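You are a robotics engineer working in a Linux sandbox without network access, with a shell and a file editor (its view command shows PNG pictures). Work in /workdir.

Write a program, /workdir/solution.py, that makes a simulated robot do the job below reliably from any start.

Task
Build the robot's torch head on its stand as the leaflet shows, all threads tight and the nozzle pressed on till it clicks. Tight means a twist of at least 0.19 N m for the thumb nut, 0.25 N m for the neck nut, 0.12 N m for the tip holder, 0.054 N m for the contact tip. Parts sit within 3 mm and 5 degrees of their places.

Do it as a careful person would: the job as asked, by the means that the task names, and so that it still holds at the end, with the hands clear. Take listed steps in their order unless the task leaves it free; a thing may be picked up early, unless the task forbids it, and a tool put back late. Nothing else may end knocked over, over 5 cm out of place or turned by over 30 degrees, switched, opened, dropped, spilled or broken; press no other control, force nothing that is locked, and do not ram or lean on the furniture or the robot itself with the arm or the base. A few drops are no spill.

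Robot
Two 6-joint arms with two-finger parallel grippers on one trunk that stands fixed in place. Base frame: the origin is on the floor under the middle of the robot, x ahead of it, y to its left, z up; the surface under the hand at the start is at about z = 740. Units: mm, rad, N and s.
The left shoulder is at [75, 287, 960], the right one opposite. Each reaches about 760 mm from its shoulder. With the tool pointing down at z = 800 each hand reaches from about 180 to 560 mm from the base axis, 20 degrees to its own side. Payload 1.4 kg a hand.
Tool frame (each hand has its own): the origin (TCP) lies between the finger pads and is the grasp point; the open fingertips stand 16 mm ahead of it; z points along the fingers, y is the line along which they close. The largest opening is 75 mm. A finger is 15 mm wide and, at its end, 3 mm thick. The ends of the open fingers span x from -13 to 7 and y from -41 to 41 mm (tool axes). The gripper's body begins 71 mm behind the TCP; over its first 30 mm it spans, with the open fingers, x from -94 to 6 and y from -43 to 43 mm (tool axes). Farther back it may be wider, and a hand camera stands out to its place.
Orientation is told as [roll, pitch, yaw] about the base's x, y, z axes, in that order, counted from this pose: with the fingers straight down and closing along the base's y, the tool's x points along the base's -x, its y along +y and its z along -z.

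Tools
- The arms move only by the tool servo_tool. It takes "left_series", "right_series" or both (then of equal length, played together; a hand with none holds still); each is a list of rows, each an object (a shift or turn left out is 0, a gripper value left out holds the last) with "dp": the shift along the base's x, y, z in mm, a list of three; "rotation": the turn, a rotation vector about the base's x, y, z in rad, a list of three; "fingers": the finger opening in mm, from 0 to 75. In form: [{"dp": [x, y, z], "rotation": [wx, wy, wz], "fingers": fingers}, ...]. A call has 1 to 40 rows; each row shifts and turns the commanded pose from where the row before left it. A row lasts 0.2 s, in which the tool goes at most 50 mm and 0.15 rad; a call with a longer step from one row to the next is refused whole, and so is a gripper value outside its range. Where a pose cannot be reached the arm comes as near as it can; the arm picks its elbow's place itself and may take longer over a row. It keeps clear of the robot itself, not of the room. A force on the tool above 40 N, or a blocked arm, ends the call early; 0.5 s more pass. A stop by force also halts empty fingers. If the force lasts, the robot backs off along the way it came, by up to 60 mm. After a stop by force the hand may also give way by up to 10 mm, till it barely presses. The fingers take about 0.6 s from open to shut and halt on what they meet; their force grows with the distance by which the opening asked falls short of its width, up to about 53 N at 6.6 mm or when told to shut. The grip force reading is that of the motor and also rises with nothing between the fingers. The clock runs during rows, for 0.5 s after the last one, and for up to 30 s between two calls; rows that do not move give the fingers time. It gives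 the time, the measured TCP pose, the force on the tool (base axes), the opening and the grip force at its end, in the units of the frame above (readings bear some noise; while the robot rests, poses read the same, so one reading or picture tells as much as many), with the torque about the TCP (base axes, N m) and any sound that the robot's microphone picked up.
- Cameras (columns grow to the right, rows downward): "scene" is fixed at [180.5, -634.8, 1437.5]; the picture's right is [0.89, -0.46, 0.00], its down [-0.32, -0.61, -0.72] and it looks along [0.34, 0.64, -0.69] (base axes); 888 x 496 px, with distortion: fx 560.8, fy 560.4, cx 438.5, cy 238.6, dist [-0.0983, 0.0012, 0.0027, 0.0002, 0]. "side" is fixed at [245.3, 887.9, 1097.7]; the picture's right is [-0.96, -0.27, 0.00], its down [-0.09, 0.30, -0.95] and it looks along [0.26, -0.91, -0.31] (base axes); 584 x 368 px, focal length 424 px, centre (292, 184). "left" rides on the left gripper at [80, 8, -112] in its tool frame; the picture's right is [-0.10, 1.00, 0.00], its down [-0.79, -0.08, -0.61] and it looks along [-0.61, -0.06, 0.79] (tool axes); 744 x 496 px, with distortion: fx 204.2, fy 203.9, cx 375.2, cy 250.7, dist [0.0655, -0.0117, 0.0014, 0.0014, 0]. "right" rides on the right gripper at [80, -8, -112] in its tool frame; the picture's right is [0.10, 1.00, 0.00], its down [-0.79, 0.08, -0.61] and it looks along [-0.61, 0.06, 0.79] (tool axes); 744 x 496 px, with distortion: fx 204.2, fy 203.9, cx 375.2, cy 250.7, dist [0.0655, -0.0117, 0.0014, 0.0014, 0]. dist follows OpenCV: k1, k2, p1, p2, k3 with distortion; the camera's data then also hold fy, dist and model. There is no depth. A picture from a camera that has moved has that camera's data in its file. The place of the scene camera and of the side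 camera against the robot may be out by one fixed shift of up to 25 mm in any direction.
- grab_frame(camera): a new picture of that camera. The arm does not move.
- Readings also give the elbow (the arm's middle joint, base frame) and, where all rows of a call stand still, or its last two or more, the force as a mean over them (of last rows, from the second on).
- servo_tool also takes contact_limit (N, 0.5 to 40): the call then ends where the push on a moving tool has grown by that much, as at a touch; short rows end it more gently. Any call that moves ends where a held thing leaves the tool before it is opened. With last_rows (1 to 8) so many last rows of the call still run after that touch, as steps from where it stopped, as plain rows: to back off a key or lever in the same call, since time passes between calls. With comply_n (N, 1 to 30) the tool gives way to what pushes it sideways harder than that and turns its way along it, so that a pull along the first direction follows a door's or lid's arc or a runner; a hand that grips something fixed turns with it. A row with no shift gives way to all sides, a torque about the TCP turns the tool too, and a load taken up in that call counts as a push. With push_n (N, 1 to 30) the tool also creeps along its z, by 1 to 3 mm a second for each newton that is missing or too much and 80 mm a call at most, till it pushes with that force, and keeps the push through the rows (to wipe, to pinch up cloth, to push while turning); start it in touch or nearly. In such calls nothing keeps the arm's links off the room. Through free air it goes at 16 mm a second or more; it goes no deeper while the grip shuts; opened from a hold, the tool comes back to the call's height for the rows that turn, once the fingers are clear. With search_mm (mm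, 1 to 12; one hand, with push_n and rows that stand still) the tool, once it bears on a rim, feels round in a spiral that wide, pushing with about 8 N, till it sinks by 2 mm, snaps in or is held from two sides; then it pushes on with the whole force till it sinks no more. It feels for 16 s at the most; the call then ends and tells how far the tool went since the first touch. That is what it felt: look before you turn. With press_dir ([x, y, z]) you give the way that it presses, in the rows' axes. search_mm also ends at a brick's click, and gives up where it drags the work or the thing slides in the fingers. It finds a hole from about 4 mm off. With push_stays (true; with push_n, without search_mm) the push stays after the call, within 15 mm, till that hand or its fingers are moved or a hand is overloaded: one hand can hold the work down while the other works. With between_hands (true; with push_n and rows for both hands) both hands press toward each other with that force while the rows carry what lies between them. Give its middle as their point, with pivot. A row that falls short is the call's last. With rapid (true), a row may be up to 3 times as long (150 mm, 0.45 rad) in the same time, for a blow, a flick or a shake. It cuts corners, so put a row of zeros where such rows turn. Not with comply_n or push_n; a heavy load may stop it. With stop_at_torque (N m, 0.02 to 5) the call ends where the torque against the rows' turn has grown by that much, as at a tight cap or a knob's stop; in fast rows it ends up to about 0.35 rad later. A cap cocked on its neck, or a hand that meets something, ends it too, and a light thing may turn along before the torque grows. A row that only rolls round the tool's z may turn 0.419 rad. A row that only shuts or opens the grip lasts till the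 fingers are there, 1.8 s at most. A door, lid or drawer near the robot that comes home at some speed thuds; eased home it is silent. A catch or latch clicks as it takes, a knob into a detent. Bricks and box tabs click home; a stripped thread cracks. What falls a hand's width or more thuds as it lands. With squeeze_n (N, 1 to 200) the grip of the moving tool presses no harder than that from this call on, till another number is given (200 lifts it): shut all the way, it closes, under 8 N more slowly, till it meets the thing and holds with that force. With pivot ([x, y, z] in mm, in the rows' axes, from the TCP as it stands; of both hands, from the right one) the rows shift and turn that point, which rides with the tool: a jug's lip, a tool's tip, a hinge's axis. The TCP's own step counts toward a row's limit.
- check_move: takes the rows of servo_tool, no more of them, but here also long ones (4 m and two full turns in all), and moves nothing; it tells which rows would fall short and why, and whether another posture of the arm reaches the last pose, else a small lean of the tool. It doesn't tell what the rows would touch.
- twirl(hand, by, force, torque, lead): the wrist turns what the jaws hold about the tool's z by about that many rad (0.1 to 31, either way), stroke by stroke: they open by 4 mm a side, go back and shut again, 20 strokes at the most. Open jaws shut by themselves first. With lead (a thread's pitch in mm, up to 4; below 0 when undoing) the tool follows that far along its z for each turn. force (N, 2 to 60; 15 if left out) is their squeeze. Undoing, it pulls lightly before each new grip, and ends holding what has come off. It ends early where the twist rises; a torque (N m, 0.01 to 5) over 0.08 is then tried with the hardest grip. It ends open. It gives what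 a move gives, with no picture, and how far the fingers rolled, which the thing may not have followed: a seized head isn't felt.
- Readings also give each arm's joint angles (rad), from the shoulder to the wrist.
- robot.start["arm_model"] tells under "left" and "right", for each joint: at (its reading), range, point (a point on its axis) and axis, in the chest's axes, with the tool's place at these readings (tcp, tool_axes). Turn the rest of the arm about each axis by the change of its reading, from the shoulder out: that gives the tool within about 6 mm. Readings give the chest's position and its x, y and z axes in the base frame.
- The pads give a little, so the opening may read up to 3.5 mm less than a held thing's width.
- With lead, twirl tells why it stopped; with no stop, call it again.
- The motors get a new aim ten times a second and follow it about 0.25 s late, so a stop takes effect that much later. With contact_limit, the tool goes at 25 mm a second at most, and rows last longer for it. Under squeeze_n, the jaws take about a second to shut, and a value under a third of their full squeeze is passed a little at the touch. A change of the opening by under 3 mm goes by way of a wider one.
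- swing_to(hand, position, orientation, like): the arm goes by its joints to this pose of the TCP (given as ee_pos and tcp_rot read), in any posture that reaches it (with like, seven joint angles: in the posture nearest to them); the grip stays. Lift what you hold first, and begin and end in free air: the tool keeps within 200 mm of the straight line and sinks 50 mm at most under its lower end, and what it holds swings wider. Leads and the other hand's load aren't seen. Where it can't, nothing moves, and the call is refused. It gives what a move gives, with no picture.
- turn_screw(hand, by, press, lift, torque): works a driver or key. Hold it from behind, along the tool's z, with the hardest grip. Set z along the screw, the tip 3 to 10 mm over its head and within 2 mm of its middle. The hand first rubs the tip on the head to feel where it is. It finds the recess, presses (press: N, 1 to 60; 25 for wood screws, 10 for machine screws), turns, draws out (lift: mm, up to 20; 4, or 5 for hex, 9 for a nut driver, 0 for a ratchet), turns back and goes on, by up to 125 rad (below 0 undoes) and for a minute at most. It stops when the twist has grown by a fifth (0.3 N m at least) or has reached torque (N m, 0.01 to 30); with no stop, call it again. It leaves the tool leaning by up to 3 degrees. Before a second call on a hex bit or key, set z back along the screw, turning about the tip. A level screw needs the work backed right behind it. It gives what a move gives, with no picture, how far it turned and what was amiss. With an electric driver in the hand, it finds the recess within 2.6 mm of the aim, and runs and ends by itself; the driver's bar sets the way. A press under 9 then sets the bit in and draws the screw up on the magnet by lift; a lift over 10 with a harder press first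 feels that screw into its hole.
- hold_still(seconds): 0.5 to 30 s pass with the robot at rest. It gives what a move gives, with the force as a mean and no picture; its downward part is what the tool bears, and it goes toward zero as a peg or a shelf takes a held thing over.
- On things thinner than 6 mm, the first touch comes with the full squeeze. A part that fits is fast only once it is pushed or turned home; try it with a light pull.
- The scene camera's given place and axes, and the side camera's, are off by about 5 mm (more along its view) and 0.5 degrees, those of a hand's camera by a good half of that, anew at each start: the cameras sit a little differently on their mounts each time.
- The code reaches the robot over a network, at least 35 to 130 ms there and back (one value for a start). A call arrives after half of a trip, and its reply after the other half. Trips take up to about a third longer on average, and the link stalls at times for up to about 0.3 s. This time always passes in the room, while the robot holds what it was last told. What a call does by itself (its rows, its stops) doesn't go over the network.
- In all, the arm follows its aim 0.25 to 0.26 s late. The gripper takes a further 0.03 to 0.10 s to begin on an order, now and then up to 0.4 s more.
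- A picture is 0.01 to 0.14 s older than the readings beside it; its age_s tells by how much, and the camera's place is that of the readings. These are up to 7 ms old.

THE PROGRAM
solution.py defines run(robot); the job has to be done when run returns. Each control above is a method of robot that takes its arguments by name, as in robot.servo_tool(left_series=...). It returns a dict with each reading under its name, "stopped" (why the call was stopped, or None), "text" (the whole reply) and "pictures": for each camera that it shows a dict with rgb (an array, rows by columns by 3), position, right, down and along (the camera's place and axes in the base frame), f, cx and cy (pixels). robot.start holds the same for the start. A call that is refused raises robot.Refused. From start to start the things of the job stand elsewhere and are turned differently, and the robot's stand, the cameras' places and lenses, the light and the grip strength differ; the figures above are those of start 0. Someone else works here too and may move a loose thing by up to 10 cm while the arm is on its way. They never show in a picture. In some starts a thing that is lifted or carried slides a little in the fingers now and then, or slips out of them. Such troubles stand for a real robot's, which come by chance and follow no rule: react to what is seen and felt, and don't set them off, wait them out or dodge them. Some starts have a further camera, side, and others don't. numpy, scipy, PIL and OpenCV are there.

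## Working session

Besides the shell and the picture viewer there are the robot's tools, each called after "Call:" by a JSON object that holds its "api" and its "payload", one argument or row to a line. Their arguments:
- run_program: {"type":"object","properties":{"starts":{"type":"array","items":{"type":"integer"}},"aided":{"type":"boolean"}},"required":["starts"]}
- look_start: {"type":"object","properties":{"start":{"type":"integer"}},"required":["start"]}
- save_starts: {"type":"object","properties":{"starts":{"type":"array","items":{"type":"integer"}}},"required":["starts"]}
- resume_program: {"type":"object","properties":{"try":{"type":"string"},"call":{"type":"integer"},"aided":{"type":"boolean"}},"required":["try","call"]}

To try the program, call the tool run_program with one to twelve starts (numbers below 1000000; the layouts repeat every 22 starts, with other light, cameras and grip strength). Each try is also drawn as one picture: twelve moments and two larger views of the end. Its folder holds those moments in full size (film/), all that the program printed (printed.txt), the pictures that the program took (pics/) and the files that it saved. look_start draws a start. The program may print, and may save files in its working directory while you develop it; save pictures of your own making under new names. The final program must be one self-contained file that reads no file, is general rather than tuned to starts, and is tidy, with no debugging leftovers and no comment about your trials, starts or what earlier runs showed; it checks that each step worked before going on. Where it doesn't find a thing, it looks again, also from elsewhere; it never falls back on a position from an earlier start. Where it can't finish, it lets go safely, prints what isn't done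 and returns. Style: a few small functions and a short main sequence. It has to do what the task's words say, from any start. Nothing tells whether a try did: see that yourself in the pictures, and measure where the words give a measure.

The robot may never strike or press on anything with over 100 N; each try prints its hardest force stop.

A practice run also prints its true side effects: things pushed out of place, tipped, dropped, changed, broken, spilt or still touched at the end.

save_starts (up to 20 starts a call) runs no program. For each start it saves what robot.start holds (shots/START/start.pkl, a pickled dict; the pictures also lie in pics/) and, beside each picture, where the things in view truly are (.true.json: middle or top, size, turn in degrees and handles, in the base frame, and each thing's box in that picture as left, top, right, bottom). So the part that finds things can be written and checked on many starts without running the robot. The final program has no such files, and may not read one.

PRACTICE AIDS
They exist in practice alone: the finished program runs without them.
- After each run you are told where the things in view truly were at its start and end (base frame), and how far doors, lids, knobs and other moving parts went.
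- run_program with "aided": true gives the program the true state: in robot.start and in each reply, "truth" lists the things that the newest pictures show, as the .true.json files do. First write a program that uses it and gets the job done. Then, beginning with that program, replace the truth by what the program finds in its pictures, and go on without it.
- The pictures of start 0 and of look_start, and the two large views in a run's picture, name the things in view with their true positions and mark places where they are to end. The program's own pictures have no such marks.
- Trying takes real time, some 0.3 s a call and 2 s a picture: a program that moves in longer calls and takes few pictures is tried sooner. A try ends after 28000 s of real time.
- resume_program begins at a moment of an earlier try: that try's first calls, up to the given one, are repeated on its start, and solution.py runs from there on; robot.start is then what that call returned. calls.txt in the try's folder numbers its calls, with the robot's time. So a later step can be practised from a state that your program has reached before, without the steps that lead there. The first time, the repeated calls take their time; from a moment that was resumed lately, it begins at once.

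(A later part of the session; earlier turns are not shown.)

```bash
cd /workdir; cat src/d_shape.py src/e_parts.py src/f_find.py
```

```text
# ---------------------------------------------------------------- shapes, and fitting them to pictures

class Solid:
    """An upright solid: a profile of (radius, height) swept round a rectangle of half sizes core."""

    def __init__(self, profile, core=(0, 0), at=(0, 0), bore=0.0):
        self.radii, self.heights = np.array(profile, float).T
        self.core, self.at, self.bore = np.array(core, float), np.array(at, float), bore
        self.extent = norm(self.core + np.abs(self.at)) + self.radii.max(), self.heights[-1]
        rims = [*profile, (bore, self.heights[-1])] if bore else profile
        self.rims = np.vstack([self.rim(*rim) for rim in rims])

    def rim(self, radius, height):
        """Points and tangents round the solid."""
        angles = (np.arange(80) + 0.5) * np.pi / 40
        ring = np.c_[np.cos(angles), np.sin(angles)]
        loop = radius * ring + self.core * np.sign(ring) + self.at
        loop = np.vstack([loop, loop[:1]])
        length = np.r_[0, np.cumsum(norm(np.diff(loop, axis=0), axis=1))]
        along = np.arange(0.3, length[-1] - 0.3, max(1.2, length[-1] / 150))
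        here, ahead = (np.c_[np.interp(s, length, loop[:, 0]), np.interp(s, length, loop[:, 1]), 0 * s + height]
                       for s in (along, along + 0.1))
        return np.hstack([here, (ahead - here) * 10])

    def edges(self, eye):
        """The rims and the sides' outlines from an eye."""
        z = np.arange(self.heights[0] + 0.9, self.heights[-1] - 0.5, 1.2)
        radius = np.interp(z, self.heights, self.radii)
        slope = np.clip((np.interp(z + 0.01, self.heights, self.radii) - radius) / 0.01, -1, 1)
        found = [self.rims]
        for corner in np.unique(self.core * [[1, 1], [1, -1], [-1, 1], [-1, -1]] + 0.0, axis=0) + self.at:
            away = eye[:2] - corner
            cosine = (radius + slope * (eye[2] - z)) / norm(away)
            for side in (1, -1):
                angle = np.arctan2(away[1], away[0]) + side * np.arccos(np.clip(cosine, -1, 1))
                ring = np.c_[np.cos(angle), np.sin(angle)]
                edge = np.c_[corner + radius[:, None] * ring, z, slope[:, None] * ring, 0 * z + 1]
                found.append(edge[np.abs(cosine) < 1])
        return np.vstack(found)

    def distance(self, x, y, z):
        """Roughly how far points lie outside the solid (below zero within it)."""
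        if self.at.any() or self.core.any():
            x, y = (np.maximum(np.abs(side - at) - core, 0) for side, at, core in zip((x, y), self.at, self.core))
        radius = self.radii[0] if self.radii[0] == self.radii[-1] else np.interp(z, self.heights, self.radii)
        side, end = np.sqrt(x * x + y * y) - radius, np.maximum(self.heights[0] - z, z - self.heights[-1])
        return np.where((side > 0) & (end > 0), np.sqrt(side * side + end * end), np.maximum(side, end))


class Wedge:
    """The convex solid round some upright rectangles, each given as (z, x from, x to, y from, y to)."""

    def __init__(self, *levels):
        corners = np.array([(x, y, z) for z, *sides in levels for x in sides[:2] for y in sides[2:]])
        self.planes = np.unique(ConvexHull(corners).equations.round(6), axis=0)
        self.extent = norm(corners[:, :2], axis=1).max(), corners[:, 2].max()

    def distance(self, x, y, z):
        return functools.reduce(np.maximum, (a * x + b * y + c * z + d for a, b, c, d in self.planes.tolist()))


@functools.lru_cache
def hand_shape(opening):
    fingers = [Wedge((17, -6, 7, side * opening / 2, side * (opening / 2 + 4)),
                     (-72, -72, 7, side * opening / 2, side * (opening / 2 + 38))) for side in (1, -1)]
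    return [*fingers, Wedge((-68, -95, 7, -46, 46), (-105, -95, 7, -46, 46)), tube(30, -260, -100, at=(-44, 0))]


def distance_to(shape, pose, points):
    own = local(pose, points)
    return functools.reduce(np.minimum, (solid.distance(*own) for solid in shape))


def standing(x, y, z, yaw=0.0):
    return np.array([x, y, z], float), turn([0, 0, yaw])


def heading(pose):
    return np.arctan2(pose[1][1, 0] - pose[1][0, 1], pose[1][0, 0] + pose[1][1, 1])


def visible_edges(things, view, others=(), within=None):
    """Points on the things' edges that the view shows, and the normals of these edges in the picture.

    A thing is a pair (shape, pose); others only hide, and within is a ball (middle, radius) to keep to.
    """
    edges = np.vstack([solid.edges((view.pose[0] - at) @ axes).reshape(-1, 2, 3) @ axes.T + [at, 0 * at]
                       for shape, (at, axes) in things for solid in shape])
    if within is not None:
        edges = edges[norm(edges[:, 0] - within[0], axis=1) < within[1]]
    pixels = view.project(edges[:, 0])
    along = view.project(edges[:, 0] + 0.1 * edges[:, 1]) - pixels
    seen = np.all((pixels > 4) & (pixels < np.subtract(view.raw.shape[1::-1], 5)), axis=1) & (norm(along, axis=1) > 1e-3)
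    points, along = edges[seen, 0], along[seen]
    rays = view.pose[0] - points
    steps = np.minimum(np.r_[0, np.geomspace(0.8, 200, 36)] / norm(rays, axis=1, keepdims=True), 0.8)
    rays = points[:, None] + steps[..., None] * rays[:, None]
    for thing in [*things, *others, *view.hands]:
        if distance_to(*thing, rays[::15, ::2]).min(initial=99) < 15:
            seen = distance_to(*thing, rays).min(1) > -0.3
            points, along, rays = points[seen], along[seen], rays[seen]
    return points, along[:, ::-1] * [1, -1] / norm(along, axis=1, keepdims=True)


@functools.lru_cache(maxsize=5)
def slopes(view):
    """The products of the picture's slopes along columns and rows, with hue counting more than brightness."""
    tone = cv2.transform(blur(np.sqrt(view.rgb + 2), 0.7), 2.5 * np.eye(3) - 0.5)
    gx, gy = (cv2.Sobel(tone, -1, *way, ksize=1, scale=0.5) for way in ((1, 0), (0, 1)))
    return cv2.merge([cv2.transform(product, np.ones((1, 3))) for product in (gx * gx, 2 * gx * gy, gy * gy)])


def contrast(view, pixels, normals):
    """How sharply the colour changes at these pixels along these normals."""
    xx, xy, yy = np.moveaxis(sample(slopes(view), pixels), -1, 0)
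    nx, ny = normals[..., 0], normals[..., 1]
    return np.sqrt(np.maximum(xx * nx * nx + xy * nx * ny + yy * ny * ny, 0))


def displaced(pose, step, about):
    """The pose after a step that turns about another point."""
    axes = turn(step[3:])
    return about + step[:3] + axes @ (pose[0] - about), axes @ pose[1]


def edge_scores(things, views, steps, **seeing):
    """For each small step of the things, the share of their edges that the views bear out."""
    total, count = np.zeros(len(steps)), 0
    for view in views:
        points, normals = visible_edges(things, view, **seeing)
        points, normals = points[::len(points) // 250 + 1], normals[::len(points) // 250 + 1]
        ways = np.r_[np.eye(3)[:, None] + 0 * points, np.cross(np.eye(3)[:, None], points - things[0][1][0])]
        tried = points + np.tensordot(steps, ways, 1)
        strength = contrast(view, view.project(tried.astype(np.float32)), normals.astype(np.float32))
        total, count = total + (strength / (strength + 0.8)).sum(1), count + len(points)
    return total / max(count, 1)


def fit(things, views, spread, **seeing):
    """The step, about the first thing's origin, after which the things' edges match the views best, and its score.

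    The columns of spread are the steps (shift and turn) by which the things are likely to be off.
    """
    ways, origin = spread.shape[1], things[0][1][0]
    tries = np.random.default_rng(0).normal(size=(min(5 ** (ways + 1), 1500), ways))
    scores = edge_scores(things, views, tries @ spread.T, **seeing)
    x = tries[np.argmax(scores - 0.004 * (tries ** 2).sum(1))]
    offsets = np.arange(-3.5, 3.6, 0.25)
    for width in (1.2, 0.8, 0.6):
        now = [(shape, displaced(pose, spread @ x, origin)) for shape, pose in things]
        rows, strengths = [], []
        for view in views:
            points, normals = visible_edges(now, view, **seeing)
            pixels, slope = derivative(lambda d: view.project(
                points + spread[:3] @ d + np.cross(spread[3:] @ d, points - now[0][1][0])), np.zeros(ways))
            rows.append(np.einsum("ni,nij->nj", normals, slope))
            strengths.append(contrast(view, pixels[:, None] + offsets[:, None] * normals[:, None], normals[:, None]))
        rows, strengths, step = np.vstack(rows), np.vstack(strengths) ** 2, np.zeros(ways)
        for _ in range(12):
            weights = strengths * np.exp(-0.5 * ((offsets - (rows @ step)[:, None]) / width) ** 2)
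            total = weights.sum(1) + 1e-9
            trust = total / (total + 2.5 * width) / 1.5
            pull = rows.T @ (trust * (weights @ offsets) / total) - x
            step = np.linalg.solve((rows.T * trust) @ rows + np.eye(ways), pull)
        x = x + step
    now = [(shape, displaced(pose, spread @ x, origin)) for shape, pose in things]
    return spread @ x, edge_scores(now, views, np.zeros((1, 6)), **seeing)[0]


def fitted(shape, pose, views, spread, **seeing):
    step, score = fit([(shape, pose)], views, spread, **seeing)
    return moved(pose, step), score


def leeway(*sizes):
    """A spread for fit: so far along x, y, z and about them."""
    return np.diag(np.r_[sizes, [0] * (6 - len(sizes))])[:, np.flatnonzero(sizes)]


# ---------------------------------------------------------------- the parts

def tube(radius, low, high, **more):
    return Solid([(radius, low), (radius, high)], **more)


def hole(radius, height, **more):
    return tube(radius, height - 0.01, height, **more)


@dataclass(eq=False)
class Part:
    """A thing on the bench. Heights on the stand and in the rack are those of its foot over the bench."""
    name: str
    colours: str
    shape: list
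    low: float = 0          # the fingertips' height over its foot
    width: float = 0        # between the fingers
    entry: float = 0        # where it first meets what is built
    seat: float = 0         # where it ends
    free: float = 0         # how far over the seat its thread or its catch takes
    lead: float = 0         # the thread's pitch
    tight: float = 0        # the twist that the thread needs, in N m
    stud: float = 0         # its place along the stand
    slot: tuple = ()        # its place along the rack and its height there
    period: float = 0       # the turn after which it looks the same; 0 if it is round
    pose: tuple = None
    done: bool = False

    @property
    def radius(self):
        return max(solid.extent[0] for solid in self.shape)

    @property
    def height(self):
        return max(solid.extent[1] for solid in self.shape)

    @property
    def squeeze(self):
        """The grip at which the fingers slip at about twice the twist that is needed."""
        return 4200 * self.tight / self.width

    @property
    def thing(self):
        return self.shape, self.pose


def kit():
    """The leaflet, the stand, the rack, and the parts in the leaflet's order."""
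    studs = [(50, 0), (-50, 0)]
    return [
        Part("leaflet", "white", [Wedge((0, -4, 200, -215, 215), (270, 130, 160, -215, 215))]),
        Part("stand", "brown black white red pink",
             [tube(3, 0, 9.7, core=(87, 42)), tube(23.8, 9.7, 27.7, core=(42, 0)),
              *(tube(3.6, 27.7, 61.5, at=stud) for stud in studs)], period=np.pi),
        Part("rack", "brown black brass", [tube(0.5, 0, 41.5, core=(83.7, 19.5))], period=np.pi),
        Part("insulating plate", "brown pink",
             [tube(24, 0, 10, core=(42, 0)), hole(7.7, 10), *(hole(4.2, 10, at=stud) for stud in studs)],
             low=2, width=48, entry=61.5, seat=27.7, period=np.pi),
        Part("torch body", "white brass black",
             [tube(24, 0, 7.7, core=(42, 0)), tube(20, 7.7, 39.7), tube(14, 39.7, 51.7),
              hole(0.4, 51.7, core=(6.7, 6.7)), *(hole(4.2, 7.7, at=stud) for stud in studs)],
             low=18, width=40, entry=61.5, seat=37.7, period=np.pi),
        *(Part("thumb nut", "black", [tube(7.5, 0, 8), tube(11.8, 8, 17.5, bore=4.25)],
               low=6, width=23.6, entry=61.5, seat=45.2, free=7.6, lead=1.25, tight=0.19, stud=x) for x, _ in studs),
        Part("rubber boot", "black", [tube(25.3, 0, 29.7, bore=20.7)], low=12, width=50.6, entry=77.4, seat=45.7),
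        Part("torch neck", "white brass",
             [tube(0.4, 0, 18, core=(6.3, 6.3)), tube(12, 18, 21.5), tube(8.75, 21.5, 63), tube(6.5, 63, 77),
              tube(4.75, 77, 88, bore=3)], low=36, width=17.5, entry=89.4, seat=72, slot=(60, 24), period=np.pi / 2),
        Part("neck nut", "red", [tube(18.7, 0, 18.4, bore=9.2)],
             low=4, width=37.4, entry=120, seat=79.6, free=5.7, lead=1.5, tight=0.25),
        Part("wire liner", "brass", [tube(2, 0, 38), tube(4.3, 38, 48)],
             low=40, width=8.3, entry=160, seat=122, slot=(0, 4)),
        Part("insulator sleeve", "white", [tube(14.4, 0, 2.7), tube(11.6, 2.7, 13.7, bore=7.2)],
             low=4.5, width=23.2, entry=149.5, seat=135.8),
        Part("tip holder", "brass", [tube(8.2, 0, 23.8), tube(5, 23.8, 35.6, bore=3)],
             low=8, width=16.4, entry=170, seat=149.7, free=4, lead=1.0, tight=0.12),
        Part("gas diffuser", "pink", [tube(9.9, 0, 11.3, bore=5.7)], low=2, width=19.8, entry=185.3, seat=173.3),
        Part("contact tip", "brown", [tube(2.7, 0, 7), Solid([(4.75, 7), (4.75, 24), (2.5, 31)])],
             low=11, width=9.5, entry=185.3, seat=178.4, free=3.8, lead=1.0, tight=0.054, slot=(-55, 35)),
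        Part("gas nozzle", "brown", [Solid([(14.2, 0), (14.2, 47), (9.6, 73.8)], bore=7.7)],
             low=28, width=28.4, entry=184.8, seat=140, free=7),
    ]


# ---------------------------------------------------------------- finding things

# Mean and spread of log(red/green), log(blue/green) and log(green), with the bench at its usual colour.
COLOURS = {"bench": [(-0.18, -0.28, 4.55), (0.05, 0.06, 0.3)], "black": [(-0.03, -0.12, 3.2), (0.1, 0.12, 0.7)],
           "white": [(0.0, -0.14, 4.9), (0.07, 0.12, 0.4)], "red": [(1.05, -0.27, 3.8), (0.3, 0.17, 0.7)],
           "pink": [(0.3, -0.17, 4.6), (0.14, 0.1, 0.4)], "brass": [(0.2, -1.1, 4.2), (0.12, 0.35, 0.6)],
           "brown": [(0.48, -0.65, 4.1), (0.15, 0.25, 0.7)]}
LEVELS = (4, 9, 16, 27, 42, 66)
SITES = GRID[16:-60:2, 100:-100:2]


def unobstructed(view, pixels):
    """Whether these pixels lie in the picture and beside the hand that carries the camera."""
    x, y = pixels[..., 0] - view.centre[0], pixels[..., 1] - view.centre[1]
    return (np.abs(x) < 362) & (np.abs(y) < 240) & ((np.abs(x) > 185) | (y < -42))


def colour_shares(view):
    """How likely each pixel is to show each of the colours."""
    red, green, blue = cv2.split(np.log(blur(view.rgb, 0.6) + 4))
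    hues = red - green, blue - green, green
    likely = [(1 + sum(((hue - m) / s) ** 2 for hue, m, s in zip(hues, means, spreads)) / 6) ** -4.5 / float(np.prod(spreads))
              for means, spreads in COLOURS.values()]
    return cv2.merge(likely) / sum(likely)[..., None]


def colour_volume(views):
    """For each level and site, the share of the views that show each colour there."""
    volume = np.zeros((len(LEVELS), *SITES.shape[:2], len(COLOURS)), np.float32)
    volume[..., 0] = 1e-3
    for view in views:
        shares = colour_shares(view)
        for layer, level in zip(volume, LEVELS):
            pixels = view.project(SITES + np.float32([0, 0, level]))
            seen = unobstructed(view, pixels)
            layer[seen] += sample(shares, pixels[seen]) * (200 / norm(SITES[seen] - view.pose[0], axis=1, keepdims=True)) ** 2
    volume /= volume.sum(-1, keepdims=True)
    return volume


def filtered(layer, kernel):
    return cv2.filter2D(layer, -1, kernel.astype(np.float32), borderType=cv2.BORDER_CONSTANT)


def likely_poses(part, volume, free):
    """The poses, on free sites and best first, at which the part's colours fill its shape and the bench lies round it."""
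    own = volume @ np.float32([name in part.colours for name in COLOURS])
    half = int(part.radius / (2 * CELL)) + 6
    offsets = np.moveaxis(np.mgrid[-half:half + 1, -half:half + 1, :1][..., 0], 0, -1) * 2 * CELL
    best, yaws = np.zeros((2, *free.shape), np.float32)
    for yaw in np.arange(0, part.period or 0.01, 0.1):
        away = np.array([distance_to(part.shape, standing(0, 0, -z, yaw), offsets) for z in LEVELS if z < part.height])
        inside, round_it = away < 0, (away.min(0) > 4) & (away.min(0) < 13)
        filled = sum(filtered(layer, kernel) for layer, kernel in zip(own, inside / inside.sum()))
        score = free * filled * np.abs(filtered(volume[0, ..., 0], round_it / round_it.sum())) ** 1.5
        yaws[score > best] = yaw
        best = np.maximum(best, score)
    peaks = np.argwhere((best == ndimage.maximum_filter(best, 13)) & (best > 0.12))
    return [standing(*SITES[i, j], float(yaws[i, j])) for i, j in sorted(peaks, key=lambda at: -best[tuple(at)])]


def nearest_views(views, point, count):
    return sorted((view for view in views if unobstructed(view, view.project(point[None] + 15 * UP))[0]),
                  key=lambda view: norm(view.pose[0] - point))[:count]


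def leaflet_pose(volume):
    """The middle of the front edge of the largest white sheet."""
    sheets = ndimage.label(volume[0, ..., list(COLOURS).index("white")] > 0.4)[0]
    sheet = sheets == np.bincount(sheets[(sheets > 0) & (np.abs(SITES[..., 1]) < 400)], minlength=1).argmax()
    columns = np.flatnonzero(sheet.any(0))
    front = SITES[sheet.argmax(0)[columns], columns, :2]
    dx, dy, x, y = cv2.fitLine(front, cv2.DIST_L1, 0, 0.01, 0.01).ravel()
    middle = front[np.abs((front - [x, y]) @ [dy, -dx]) < 6][[0, -1]].mean(0)
    return standing(*middle, TABLE, -np.arctan(dx / dy))


def confirm(part, guesses, views, others, lift=0.0):
    """The first of these poses, corrected, at which the part's edges show in the pictures; or None."""
    for guess in guesses:
        if near := nearest_views(views, guess[0], 5):
            spread = leeway(2.5, 2.5, lift, 0, 0, 0.045 * (part.period == np.pi))
            pose, score = fitted(part.shape, guess, near, spread, others=others)
            say("confirm", part.name, pose[0], heading(pose), score)
            if score > 0.48:
                return pose
```

```bash
cd /workdir; cat src/g_plan.py src/h_cell.py src/dev.py lab.py exp.py
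```

```text
# ---------------------------------------------------------------- room to move

PLATFORM = [tube(1, 0, 115, core=(160, 460))], standing(0, 0, TABLE)


def finger_balls():
    """Points on a finger, from its pad outward: rows of x, y, z and radius."""
    balls = []
    for z in [16, 12, 8, 4, 0, -5, -10, -16, -22, -30, -38, -46, -54, -62, -70]:
        far = np.interp(z, [-56, -40, 16], [-94, -55, -5])
        balls += [(x, y, z, 0) for x in np.linspace(far, 6, int((6 - far) / (6 - z / 8)) + 2)
                  for y in (0, 3 + 0.35 * (16 - z))]
    return np.array(balls)


FINGER = finger_balls()
PALM = np.array([(x, y, -86, 17) for x in np.linspace(-80, -8, 4) for y in (-30, 0, 30)]
                + [(-44, 0, z, 33) for z in (-120, -150, -180)]
                + [(x, 0, -118, 9) for x in range(-10, 70, 12)] + [(84, y, -118, 20) for y in (-8, 8)])


def placed(balls, pose):
    return np.c_[balls[:, :3] @ pose[1].T + pose[0], balls[:, 3]]


def hand_balls(pose, opening):
    finger = FINGER + [0, opening / 2, 0, 0]
    return placed(np.vstack([finger, finger * [1, -1, 1, 1], PALM]), pose)


def coarse_balls(pose, opening):
    fingers = [(x, side * (opening / 2 + r / 3), z, r) for side in (1, -1)
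               for x, z, r in ((0, 8, 11), (-6, -10, 17), (-14, -35, 25), (-45, -50, 27))]
    return placed(np.vstack([fingers, PALM + [0, 0, 0, 5]]), pose)


def link_balls(arm, q):
    places = arm.chain.forward(q)[1]
    along = places[:3] + np.array([0.25, 0.5, 0.75, 1])[:, None, None] * np.diff(places, axis=0)
    return np.c_[along.reshape(-1, 3), np.full(12, 48)]


def shape_balls(shape, pose):
    points = np.vstack([solid.rims[::4, :3] for solid in shape])
    return placed(np.c_[points, 0 * points[:, 0]], pose)


def room(balls, things, least=25.0):
    """The least gap between these balls and the things, if it is under the one given."""
    lowest = headroom(balls) + TABLE
    for shape, pose in things:
        size, top = map(max, zip(*(solid.extent for solid in shape)))
        if lowest - pose[0][2] - top > least:
            continue
        away = balls[:, :3] - pose[0]
        near = balls[np.maximum(np.hypot(away[:, 0], away[:, 1]) - size, away[:, 2] - top) - balls[:, 3] < least]
        if len(near):
            least = min(least, (distance_to(shape, pose, near[:, :3]) - near[:, 3]).min())
    return least


def headroom(balls):
    return (balls[:, 2] - balls[:, 3]).min() - TABLE


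def apart(a, b):
    """The least gap between two sets of balls."""
    return (cdist(a[:, :3], b[:, :3]) - a[:, None, 3] - b[None, :, 3]).min()


def grip_pose(point, yaw, pitch):
    """The tool's pose with the fingertips on both sides of an upright line, and their lowest corner level with point."""
    axes = tool_axes(yaw, pitch)
    return point + UP * (5 * np.cos(pitch) + 8 * np.sin(pitch)) - axes @ [-1, 0, 11], axes


def turned(pose, angle, about):
    return displaced(pose, np.r_[0, 0, 0, UP * angle], about)


def lifted(pose, by):
    return shifted(pose, UP * by)


def tool_yaw(pose):
    return np.arctan2(-pose[1][0, 1], pose[1][1, 1])


def arc(pose, about, angle, drop=0.0):
    """Poses along a turn about an upright line."""
    n = int(abs(angle) / 0.13) + 1
    return [lifted(turned(pose, angle * (i + 1) / n, about), -drop * (i + 1) / n) for i in range(n)]


def pace(a, b):
    """The number of rows in which an arm goes from these angles to those."""
    return int(np.abs((b - a) * [30, 25, 20, 11, 10, 9]).max()) + 1


def pose_between(arm, a, b, dice):
    """A random pose that may serve on the way from a to b."""
    share = dice.uniform(-0.2, 1.2)
    bearing = arm.bearing(a[0]) + share * (arm.bearing(b[0]) - arm.bearing(a[0])) + dice.normal(0, 0.15)
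    xy = arm.chain.base[:2] + dice.uniform(300, 600) * np.array([np.cos(bearing), np.sin(bearing)])
    z = max(a[0][2], b[0][2]) + dice.uniform(-20, 130)
    return np.r_[xy, z], tool_axes(bearing + dice.normal(0, 0.4), dice.uniform(0.1, 0.95))


# ---------------------------------------------------------------- the work cell

class Cell:
    """Both arms, the bench and the places of all things on it."""

    def __init__(self, robot):
        self.arms = [Arm(robot, side) for side in ("left", "right")]
        self.leaflet, self.stand, self.rack, *self.parts = self.all = kit()
        self.bench, self.dice, self.daring = None, np.random.default_rng(0), 0.0

    def other(self, arm):
        return self.arms[self.arms[0] is arm]

    def things(self, *but):
        return [part.thing for part in self.all if part.pose is not None and part not in but]

    def near(self, point, radius, *but):
        return [thing for thing in self.things(*but) if distance_to(*thing, point[None])[0] < radius]

    def seat(self, part):
        """Where the part belongs: on the studs, or on the torch body."""
        base = self.stand if self.parts.index(part) < 4 else self.parts[1]
        x, y, _ = attach(base.pose, standing(part.stud, 0, 0))[0]
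        return standing(x, y, TABLE + part.seat, heading(base.pose))

    def on_torch(self, part):
        return part.pose is not None and norm((part.pose[0] - self.seat(part)[0])[:2]) < 6

    def whim(self):
        """An extra cost that makes each new attempt at a step go another way."""
        return self.dice.uniform(0, self.daring)

    def see(self, arm, moved=True):
        """A picture from the hand, placed on the bench's grain; the arm learns from it where it is."""
        view = arm.look()
        if moved and self.bench:
            view.agreement = self.bench.place(view)
            arm.trust(view)
        view.hands = [(hand_shape(a.opening), a.pose) for a in self.arms]
        return view

    def gaps(self, arm, opening):
        """A function of the arm's angles: where the tool is, the least gap to anything, and that to the bench."""
        home, other, things = standing(0, 0, 0), self.other(arm), self.things() + [PLATFORM]
        own = np.vstack([hand_balls(home, opening), *(shape_balls(*thing) for thing in arm.load(home))])
        bulk = coarse_balls(home, opening)
        theirs = np.vstack([coarse_balls(other.pose, other.opening), link_balls(other, other.q)])

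        def at(q):
            pose, links = arm.pose_at(q), link_balls(arm, q)
            balls = np.vstack([placed(own, pose), links])
            between_arms = apart(np.vstack([placed(bulk, pose), links]), theirs) - 26
            return pose[0], min(room(balls, things), between_arms), headroom(balls)

        return at

    def route(self, arm, goal, opening, effort=120):
        """Poses along a clear way to the goal, or None. It grows from both ends, first upward, then toward random poses."""
        gaps, roots, dice = self.gaps(arm, opening), [arm.q, arm.reach(goal, 0)], np.random.default_rng(0)
        if roots[1] is None:
            return None
        ends = [gaps(q) for q in roots]

        def clear(q):
            if q is None:
                return False
            at, spare, height = gaps(q)
            return (spare > min(14, *(end[1] - 1.5 + 0.15 * norm(at - end[0]) for end in ends))
                    and height > min(85, *(end[2] - 3 + 1.5 * norm((at - end[0])[:2]) for end in ends)))

        trees = []
        for root, end in zip(roots, (arm.pose, goal)):
            heights = range(12, 130 if end[0][2] < TABLE + 170 or gaps(root)[1] < 25 else 0, 12)
            rising = [root, *itertools.takewhile(clear, (arm.reach(lifted(end, z), 0.5) for z in heights))]
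            trees.append([rising[:count] for count in range(len(rising), 0, -3)])
        for attempt in range(effort):
            via = trees[attempt][0][-1] if attempt < 2 else arm.reach(pose_between(arm, arm.pose, goal, dice))
            if via is None:
                continue
            met = []
            for tree in trees:
                way = tree[0] if attempt < 6 else min(tree, key=lambda way: pace(way[-1], via) + 0.2 * len(way))
                steps = np.linspace(way[-1], via, pace(way[-1], via) + 1)
                tree.append(way + list(itertools.takewhile(clear, steps)))
                met.append(len(tree[-1]) == len(way) + len(steps))
            if all(met):
                return [arm.pose_at(q) for q in trees[0][-1][1:] + trees[1][-1][::-1]]

    def travel(self, arm, goal, fingers=None):
        """Takes the hand to the goal by a way that is clear."""
        path = self.route(arm, goal, max(arm.opening, fingers or 0))
        if path is None:
            raise Trouble(f"no clear way for the {arm.side} hand to {goal[0].round()}")
        self.run(arm, path, fingers)

    def run(self, arm, path, fingers=None):
        stopped = arm.follow(path, fingers=fingers)
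        if stopped or norm(arm.pose[0] - path[-1][0]) > 25:
            raise Trouble(f"the {arm.side} arm did not get through: {stopped}")

    def park(self, arm):
        goal = np.array([230.0, 530 * arm.sign, 990]), tool_axes(0.9 * arm.sign, 0.1)
        if norm(arm.pose[0] - goal[0]) > 30:
            self.travel(arm, goal)

    def watch(self, worker, tools, point):
        """Sets the free hand's camera where it sees the point from the side of the worker's, clear of these tool poses."""
        arm = self.other(worker)
        mount = arm.camera_pose(standing(0, 0, 0), arm.errors)
        busy = np.vstack([np.vstack([coarse_balls(tool, worker.opening + 10), link_balls(worker, worker.reach(tool))])
                          for tool in tools])
        hiding = [(hand_shape(worker.opening), tools[0]), *self.near(point, 150)]
        options = []
        for bearing, distance, height in itertools.product(np.arange(-2.2, 2.3, 0.15), (130, 160, 190, 230, 280), (20, 50, 90)):
            eye = point - [distance * np.cos(bearing), distance * np.sin(bearing), -height]
            across = abs(np.sin(bearing - tool_yaw(tools[0])))
            if across < 0.55 or (eye[1] - point[1]) * arm.sign < -40:
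                continue
            ray = point + np.linspace(25, 120, 20)[:, None] * (eye - point) / norm(eye - point)
            free = np.clip(min(distance_to(*thing, ray).min() for thing in hiding) / 8, 0, 1)
            for pitch, aside in itertools.product((0.15, 0.4, 0.65, 0.85), (-0.9, -0.6, 0, 0.6, 0.9)):
                axes = tool_axes(bearing + aside, pitch)
                x, y, depth = (point - eye) @ axes @ mount[1]
                if free and abs(x) < 1.2 * depth and -0.85 * depth < y < (-0.25 if abs(x) < 0.75 * depth else 0.2) * depth:
                    options.append((free * across / depth * (1 - height / 400), (eye - axes @ mount[0], axes)))
        arm.grip(10)
        gaps = self.gaps(arm, 10)
        for _, pose in sorted(options, key=lambda option: -option[0] * (1 + 0.2 * self.whim())):
            if (apart(coarse_balls(pose, 10), busy) > 40 and (q := arm.reach(pose)) is not None
                    and apart(link_balls(arm, q), busy) > 40 and min(gaps(q)[1:] - np.array([20, 30])) > 0
                    and (path := self.route(arm, pose, 10, 30))):
                self.run(arm, path)
                return arm

    def register(self, view, point, things, others=(), radius=45):
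        """Shifts a view across its line of sight till these things, round the point, stand where they are known to be."""
        sight = (point - view.pose[0]) / norm(point - view.pose[0])
        across = np.cross(sight, UP) / norm(np.cross(sight, UP))
        spread = 0.7 * np.vstack([np.c_[across, np.cross(sight, across)], np.zeros((3, 2))])
        step, score = fit(things, [view], spread, others=others, within=(point, radius))
        view.pose = shifted(view.pose, -step[:3])
        view.arm.trust(view)
        view.registered = step[:3], score

    def gauge(self, arm, point, watcher, first=False):
        """Measures how the held part lies in the fingers and against what stands at the point."""
        views = [self.see(arm)] + ([self.see(watcher, first)] if watcher else [])
        things, slack = self.near(point, 45), 2 if first else 0.7
        for view in views[:1 + first]:
            self.register(view, point, things, arm.load(arm.pose), 30 + max(15, arm.holds.radius))
        tool = arm.pose
        (shape, pose), (x, y, z) = arm.load(tool)[0], tool[1].T
        turns = [0.012 * y, 0.004 * np.cross(y, UP), 0.004 * UP][:3 if arm.holds.period else 2]
        spread = np.array([[*x, 0, 0, 0], [*z, 0, 0, 0], [*(0.3 * y), 0, 0, 0],
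                           *([*np.cross(axis, pose[0] - tool[0] - 10 * z), *axis] for axis in turns)]).T
        guess, score = pose, 0
        for size in (slack, [2.5, 2.5, 1, 8, 2, 2], [6, 6, 1, 18, 6, 10]):
            if np.max(size) < 10 or score < 0.45:
                found = fitted(shape, guess, views, spread * np.resize(size, len(spread.T)), others=things)
                pose, score = found if found[1] > score + 0.025 else (pose, score)
        before, arm.held = arm.held, attach(inverse(tool), pose)
        note("gauge", views, [(shape, pose), *things], (point, 45), score, gap(before, arm.held))
        if score < 0.3:
            raise Trouble(f"the {arm.holds.name} is not in the fingers as it was")


# ---- development harness (not part of the final program)
import pickle, time, sys, os, traceback, copyreg
cv2.setNumThreads(1)
np.set_printoptions(precision=2, suppress=True, linewidth=200)
class Recorder:
    def __init__(s, robot, calls=0):
        s._r = robot; s.start = robot.start; s.Refused = robot.Refused; s.n = calls; s.log = [('start', {}, robot.start)]
    def __getattr__(s, name):
        if name.startswith('_'): raise AttributeError(name)
        def call(**k):
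            r = getattr(s._r, name)(**k); s.n += 1
            if r.get('stopped') or extra(r): say('!!',(r.get('stopped') or '')[:90],extra(r) or '')
            return r
        return call
    def __reduce__(s): return (type(None), ())
    def save(s): pickle.dump(s.log, open('log.pkl', 'wb'))
import __main__
class _U(pickle.Unpickler):
    def find_class(s, m, n): return _G[n] if m in ('__main__', '<run_path>', 'sol') and n in _G else super().find_class(m, n)
_G = globals()
def load(f): return _U(open(f, 'rb')).load()
def dump(o, f, mode='wb'):
    import types
    for m in ('<run_path>',):
        mod = sys.modules.setdefault(m, types.ModuleType(m)); mod.__dict__.update({k: v for k, v in _G.items() if isinstance(v, type)})
    with open(f, mode) as h: pickle.dump(o, h)
def loads(f):
    h = open(f, 'rb'); out = []
    while h.peek(1): out.append(_U(h).load())
    return out
class Fake:
    def __init__(s, log): s.start = log[0][2]
    def grab_frame(s, camera): return s.cur
import json, resource, copy
NSHOT=[0]; T0=time.time(); LOG=[]
def say(*a):
    t=' '.join(str(round(float(x),2) if isinstance(x,(float,np.floating)) else x) for x in a)
    LOG.append(f'{RB.n:5d} {time.time()-T0:5.0f} {t}')
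    with open('log.txt','a') as f: f.write(LOG[-1]+'\n')
def note(tag,views,things,within=None,score=0,step=np.zeros(6)):
    step=np.array(step,float)
    say(f'#{NSHOT[0]}',tag,score,step[:3].round(2),np.degrees(step[3:]).round(1),[(round(float(getattr(v,'agreement',0)),2),)+((v.registered[0].round(1).tolist(),round(float(v.registered[1]),2)) if hasattr(v,'registered') else ()) for v in views[:2]])
    for v in views:
        u=copy.copy(v); u.jpg=cv2.imencode('.jpg',v.raw,[cv2.IMWRITE_JPEG_QUALITY,96,cv2.IMWRITE_JPEG_SAMPLING_FACTOR,cv2.IMWRITE_JPEG_SAMPLING_FACTOR_444])[1]
        u.raw=u.bench=None; u.side=v.arm.side; u.arm=None; dump((tag,u,things,within),'shots.pkl','ab'); NSHOT[0]+=1
def begin(robot,f):
    global L,R,RB,C
    st=load(f); C=st['cell']; RB=Recorder(robot,st['calls'])
    for old,new in zip(C.all,kit()): new.pose=old.pose; new.done=old.done; old.__dict__.update(new.__dict__)
    for a in C.arms:
        a.robot=RB; was=a.read_pose; a.note(robot.start); d=gap(was,a.read_pose)
        if norm(d[:3])>3: print('replay differs',a.side,d); a.command=moved(a.command,d)
    L,R=C.arms; return C
def keep(tag):
    dump(dict(cell=C,calls=RB.n),f'st_{tag}.pkl'); r=resource.getrusage(0); say('state',tag,'calls',RB.n,'cpu',int(r.ru_utime+r.ru_stime),'MB',r.ru_maxrss//1024)
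def extra(reply):
    return [l[:110] for l in reply['text'].split('\n') if not l.startswith(('left_','right_','chest','clock','taken','stops so far','left joints','right joints','stopped in'))]
def state(arm,goal,tag=''):
    p=attach(arm.pose,arm.held); e=gap(goal,p); c=gap(arm.read_pose,arm.command)
    say(tag,'e',e[:3].round(1),np.degrees(e[3:]).round(1),'cmd',c[:3].round(1),'F',arm.read('wrist_force'),arm.opening)
_install, _run, _Cell = install, run, Cell.__init__
STATE=None
def install(cell,part):
    if part.done: return True
    say('PART',part.name); ok=_install(cell,part); keep(cell.parts.index(part)+1); return ok
def run(robot):
    global RB,C
    if STATE: begin(robot,STATE)
    else: RB=Recorder(robot); C=Cell(RB)
    try:
        for part in C.parts:
            if not install(C,part): break
        clear_hands(C)
    except Exception: print(traceback.format_exc()[-700:]); say(traceback.format_exc()); keep('x')
    print('NOT DONE',[p.name for p in C.parts if not p.done],LOG[-1][:60])
```

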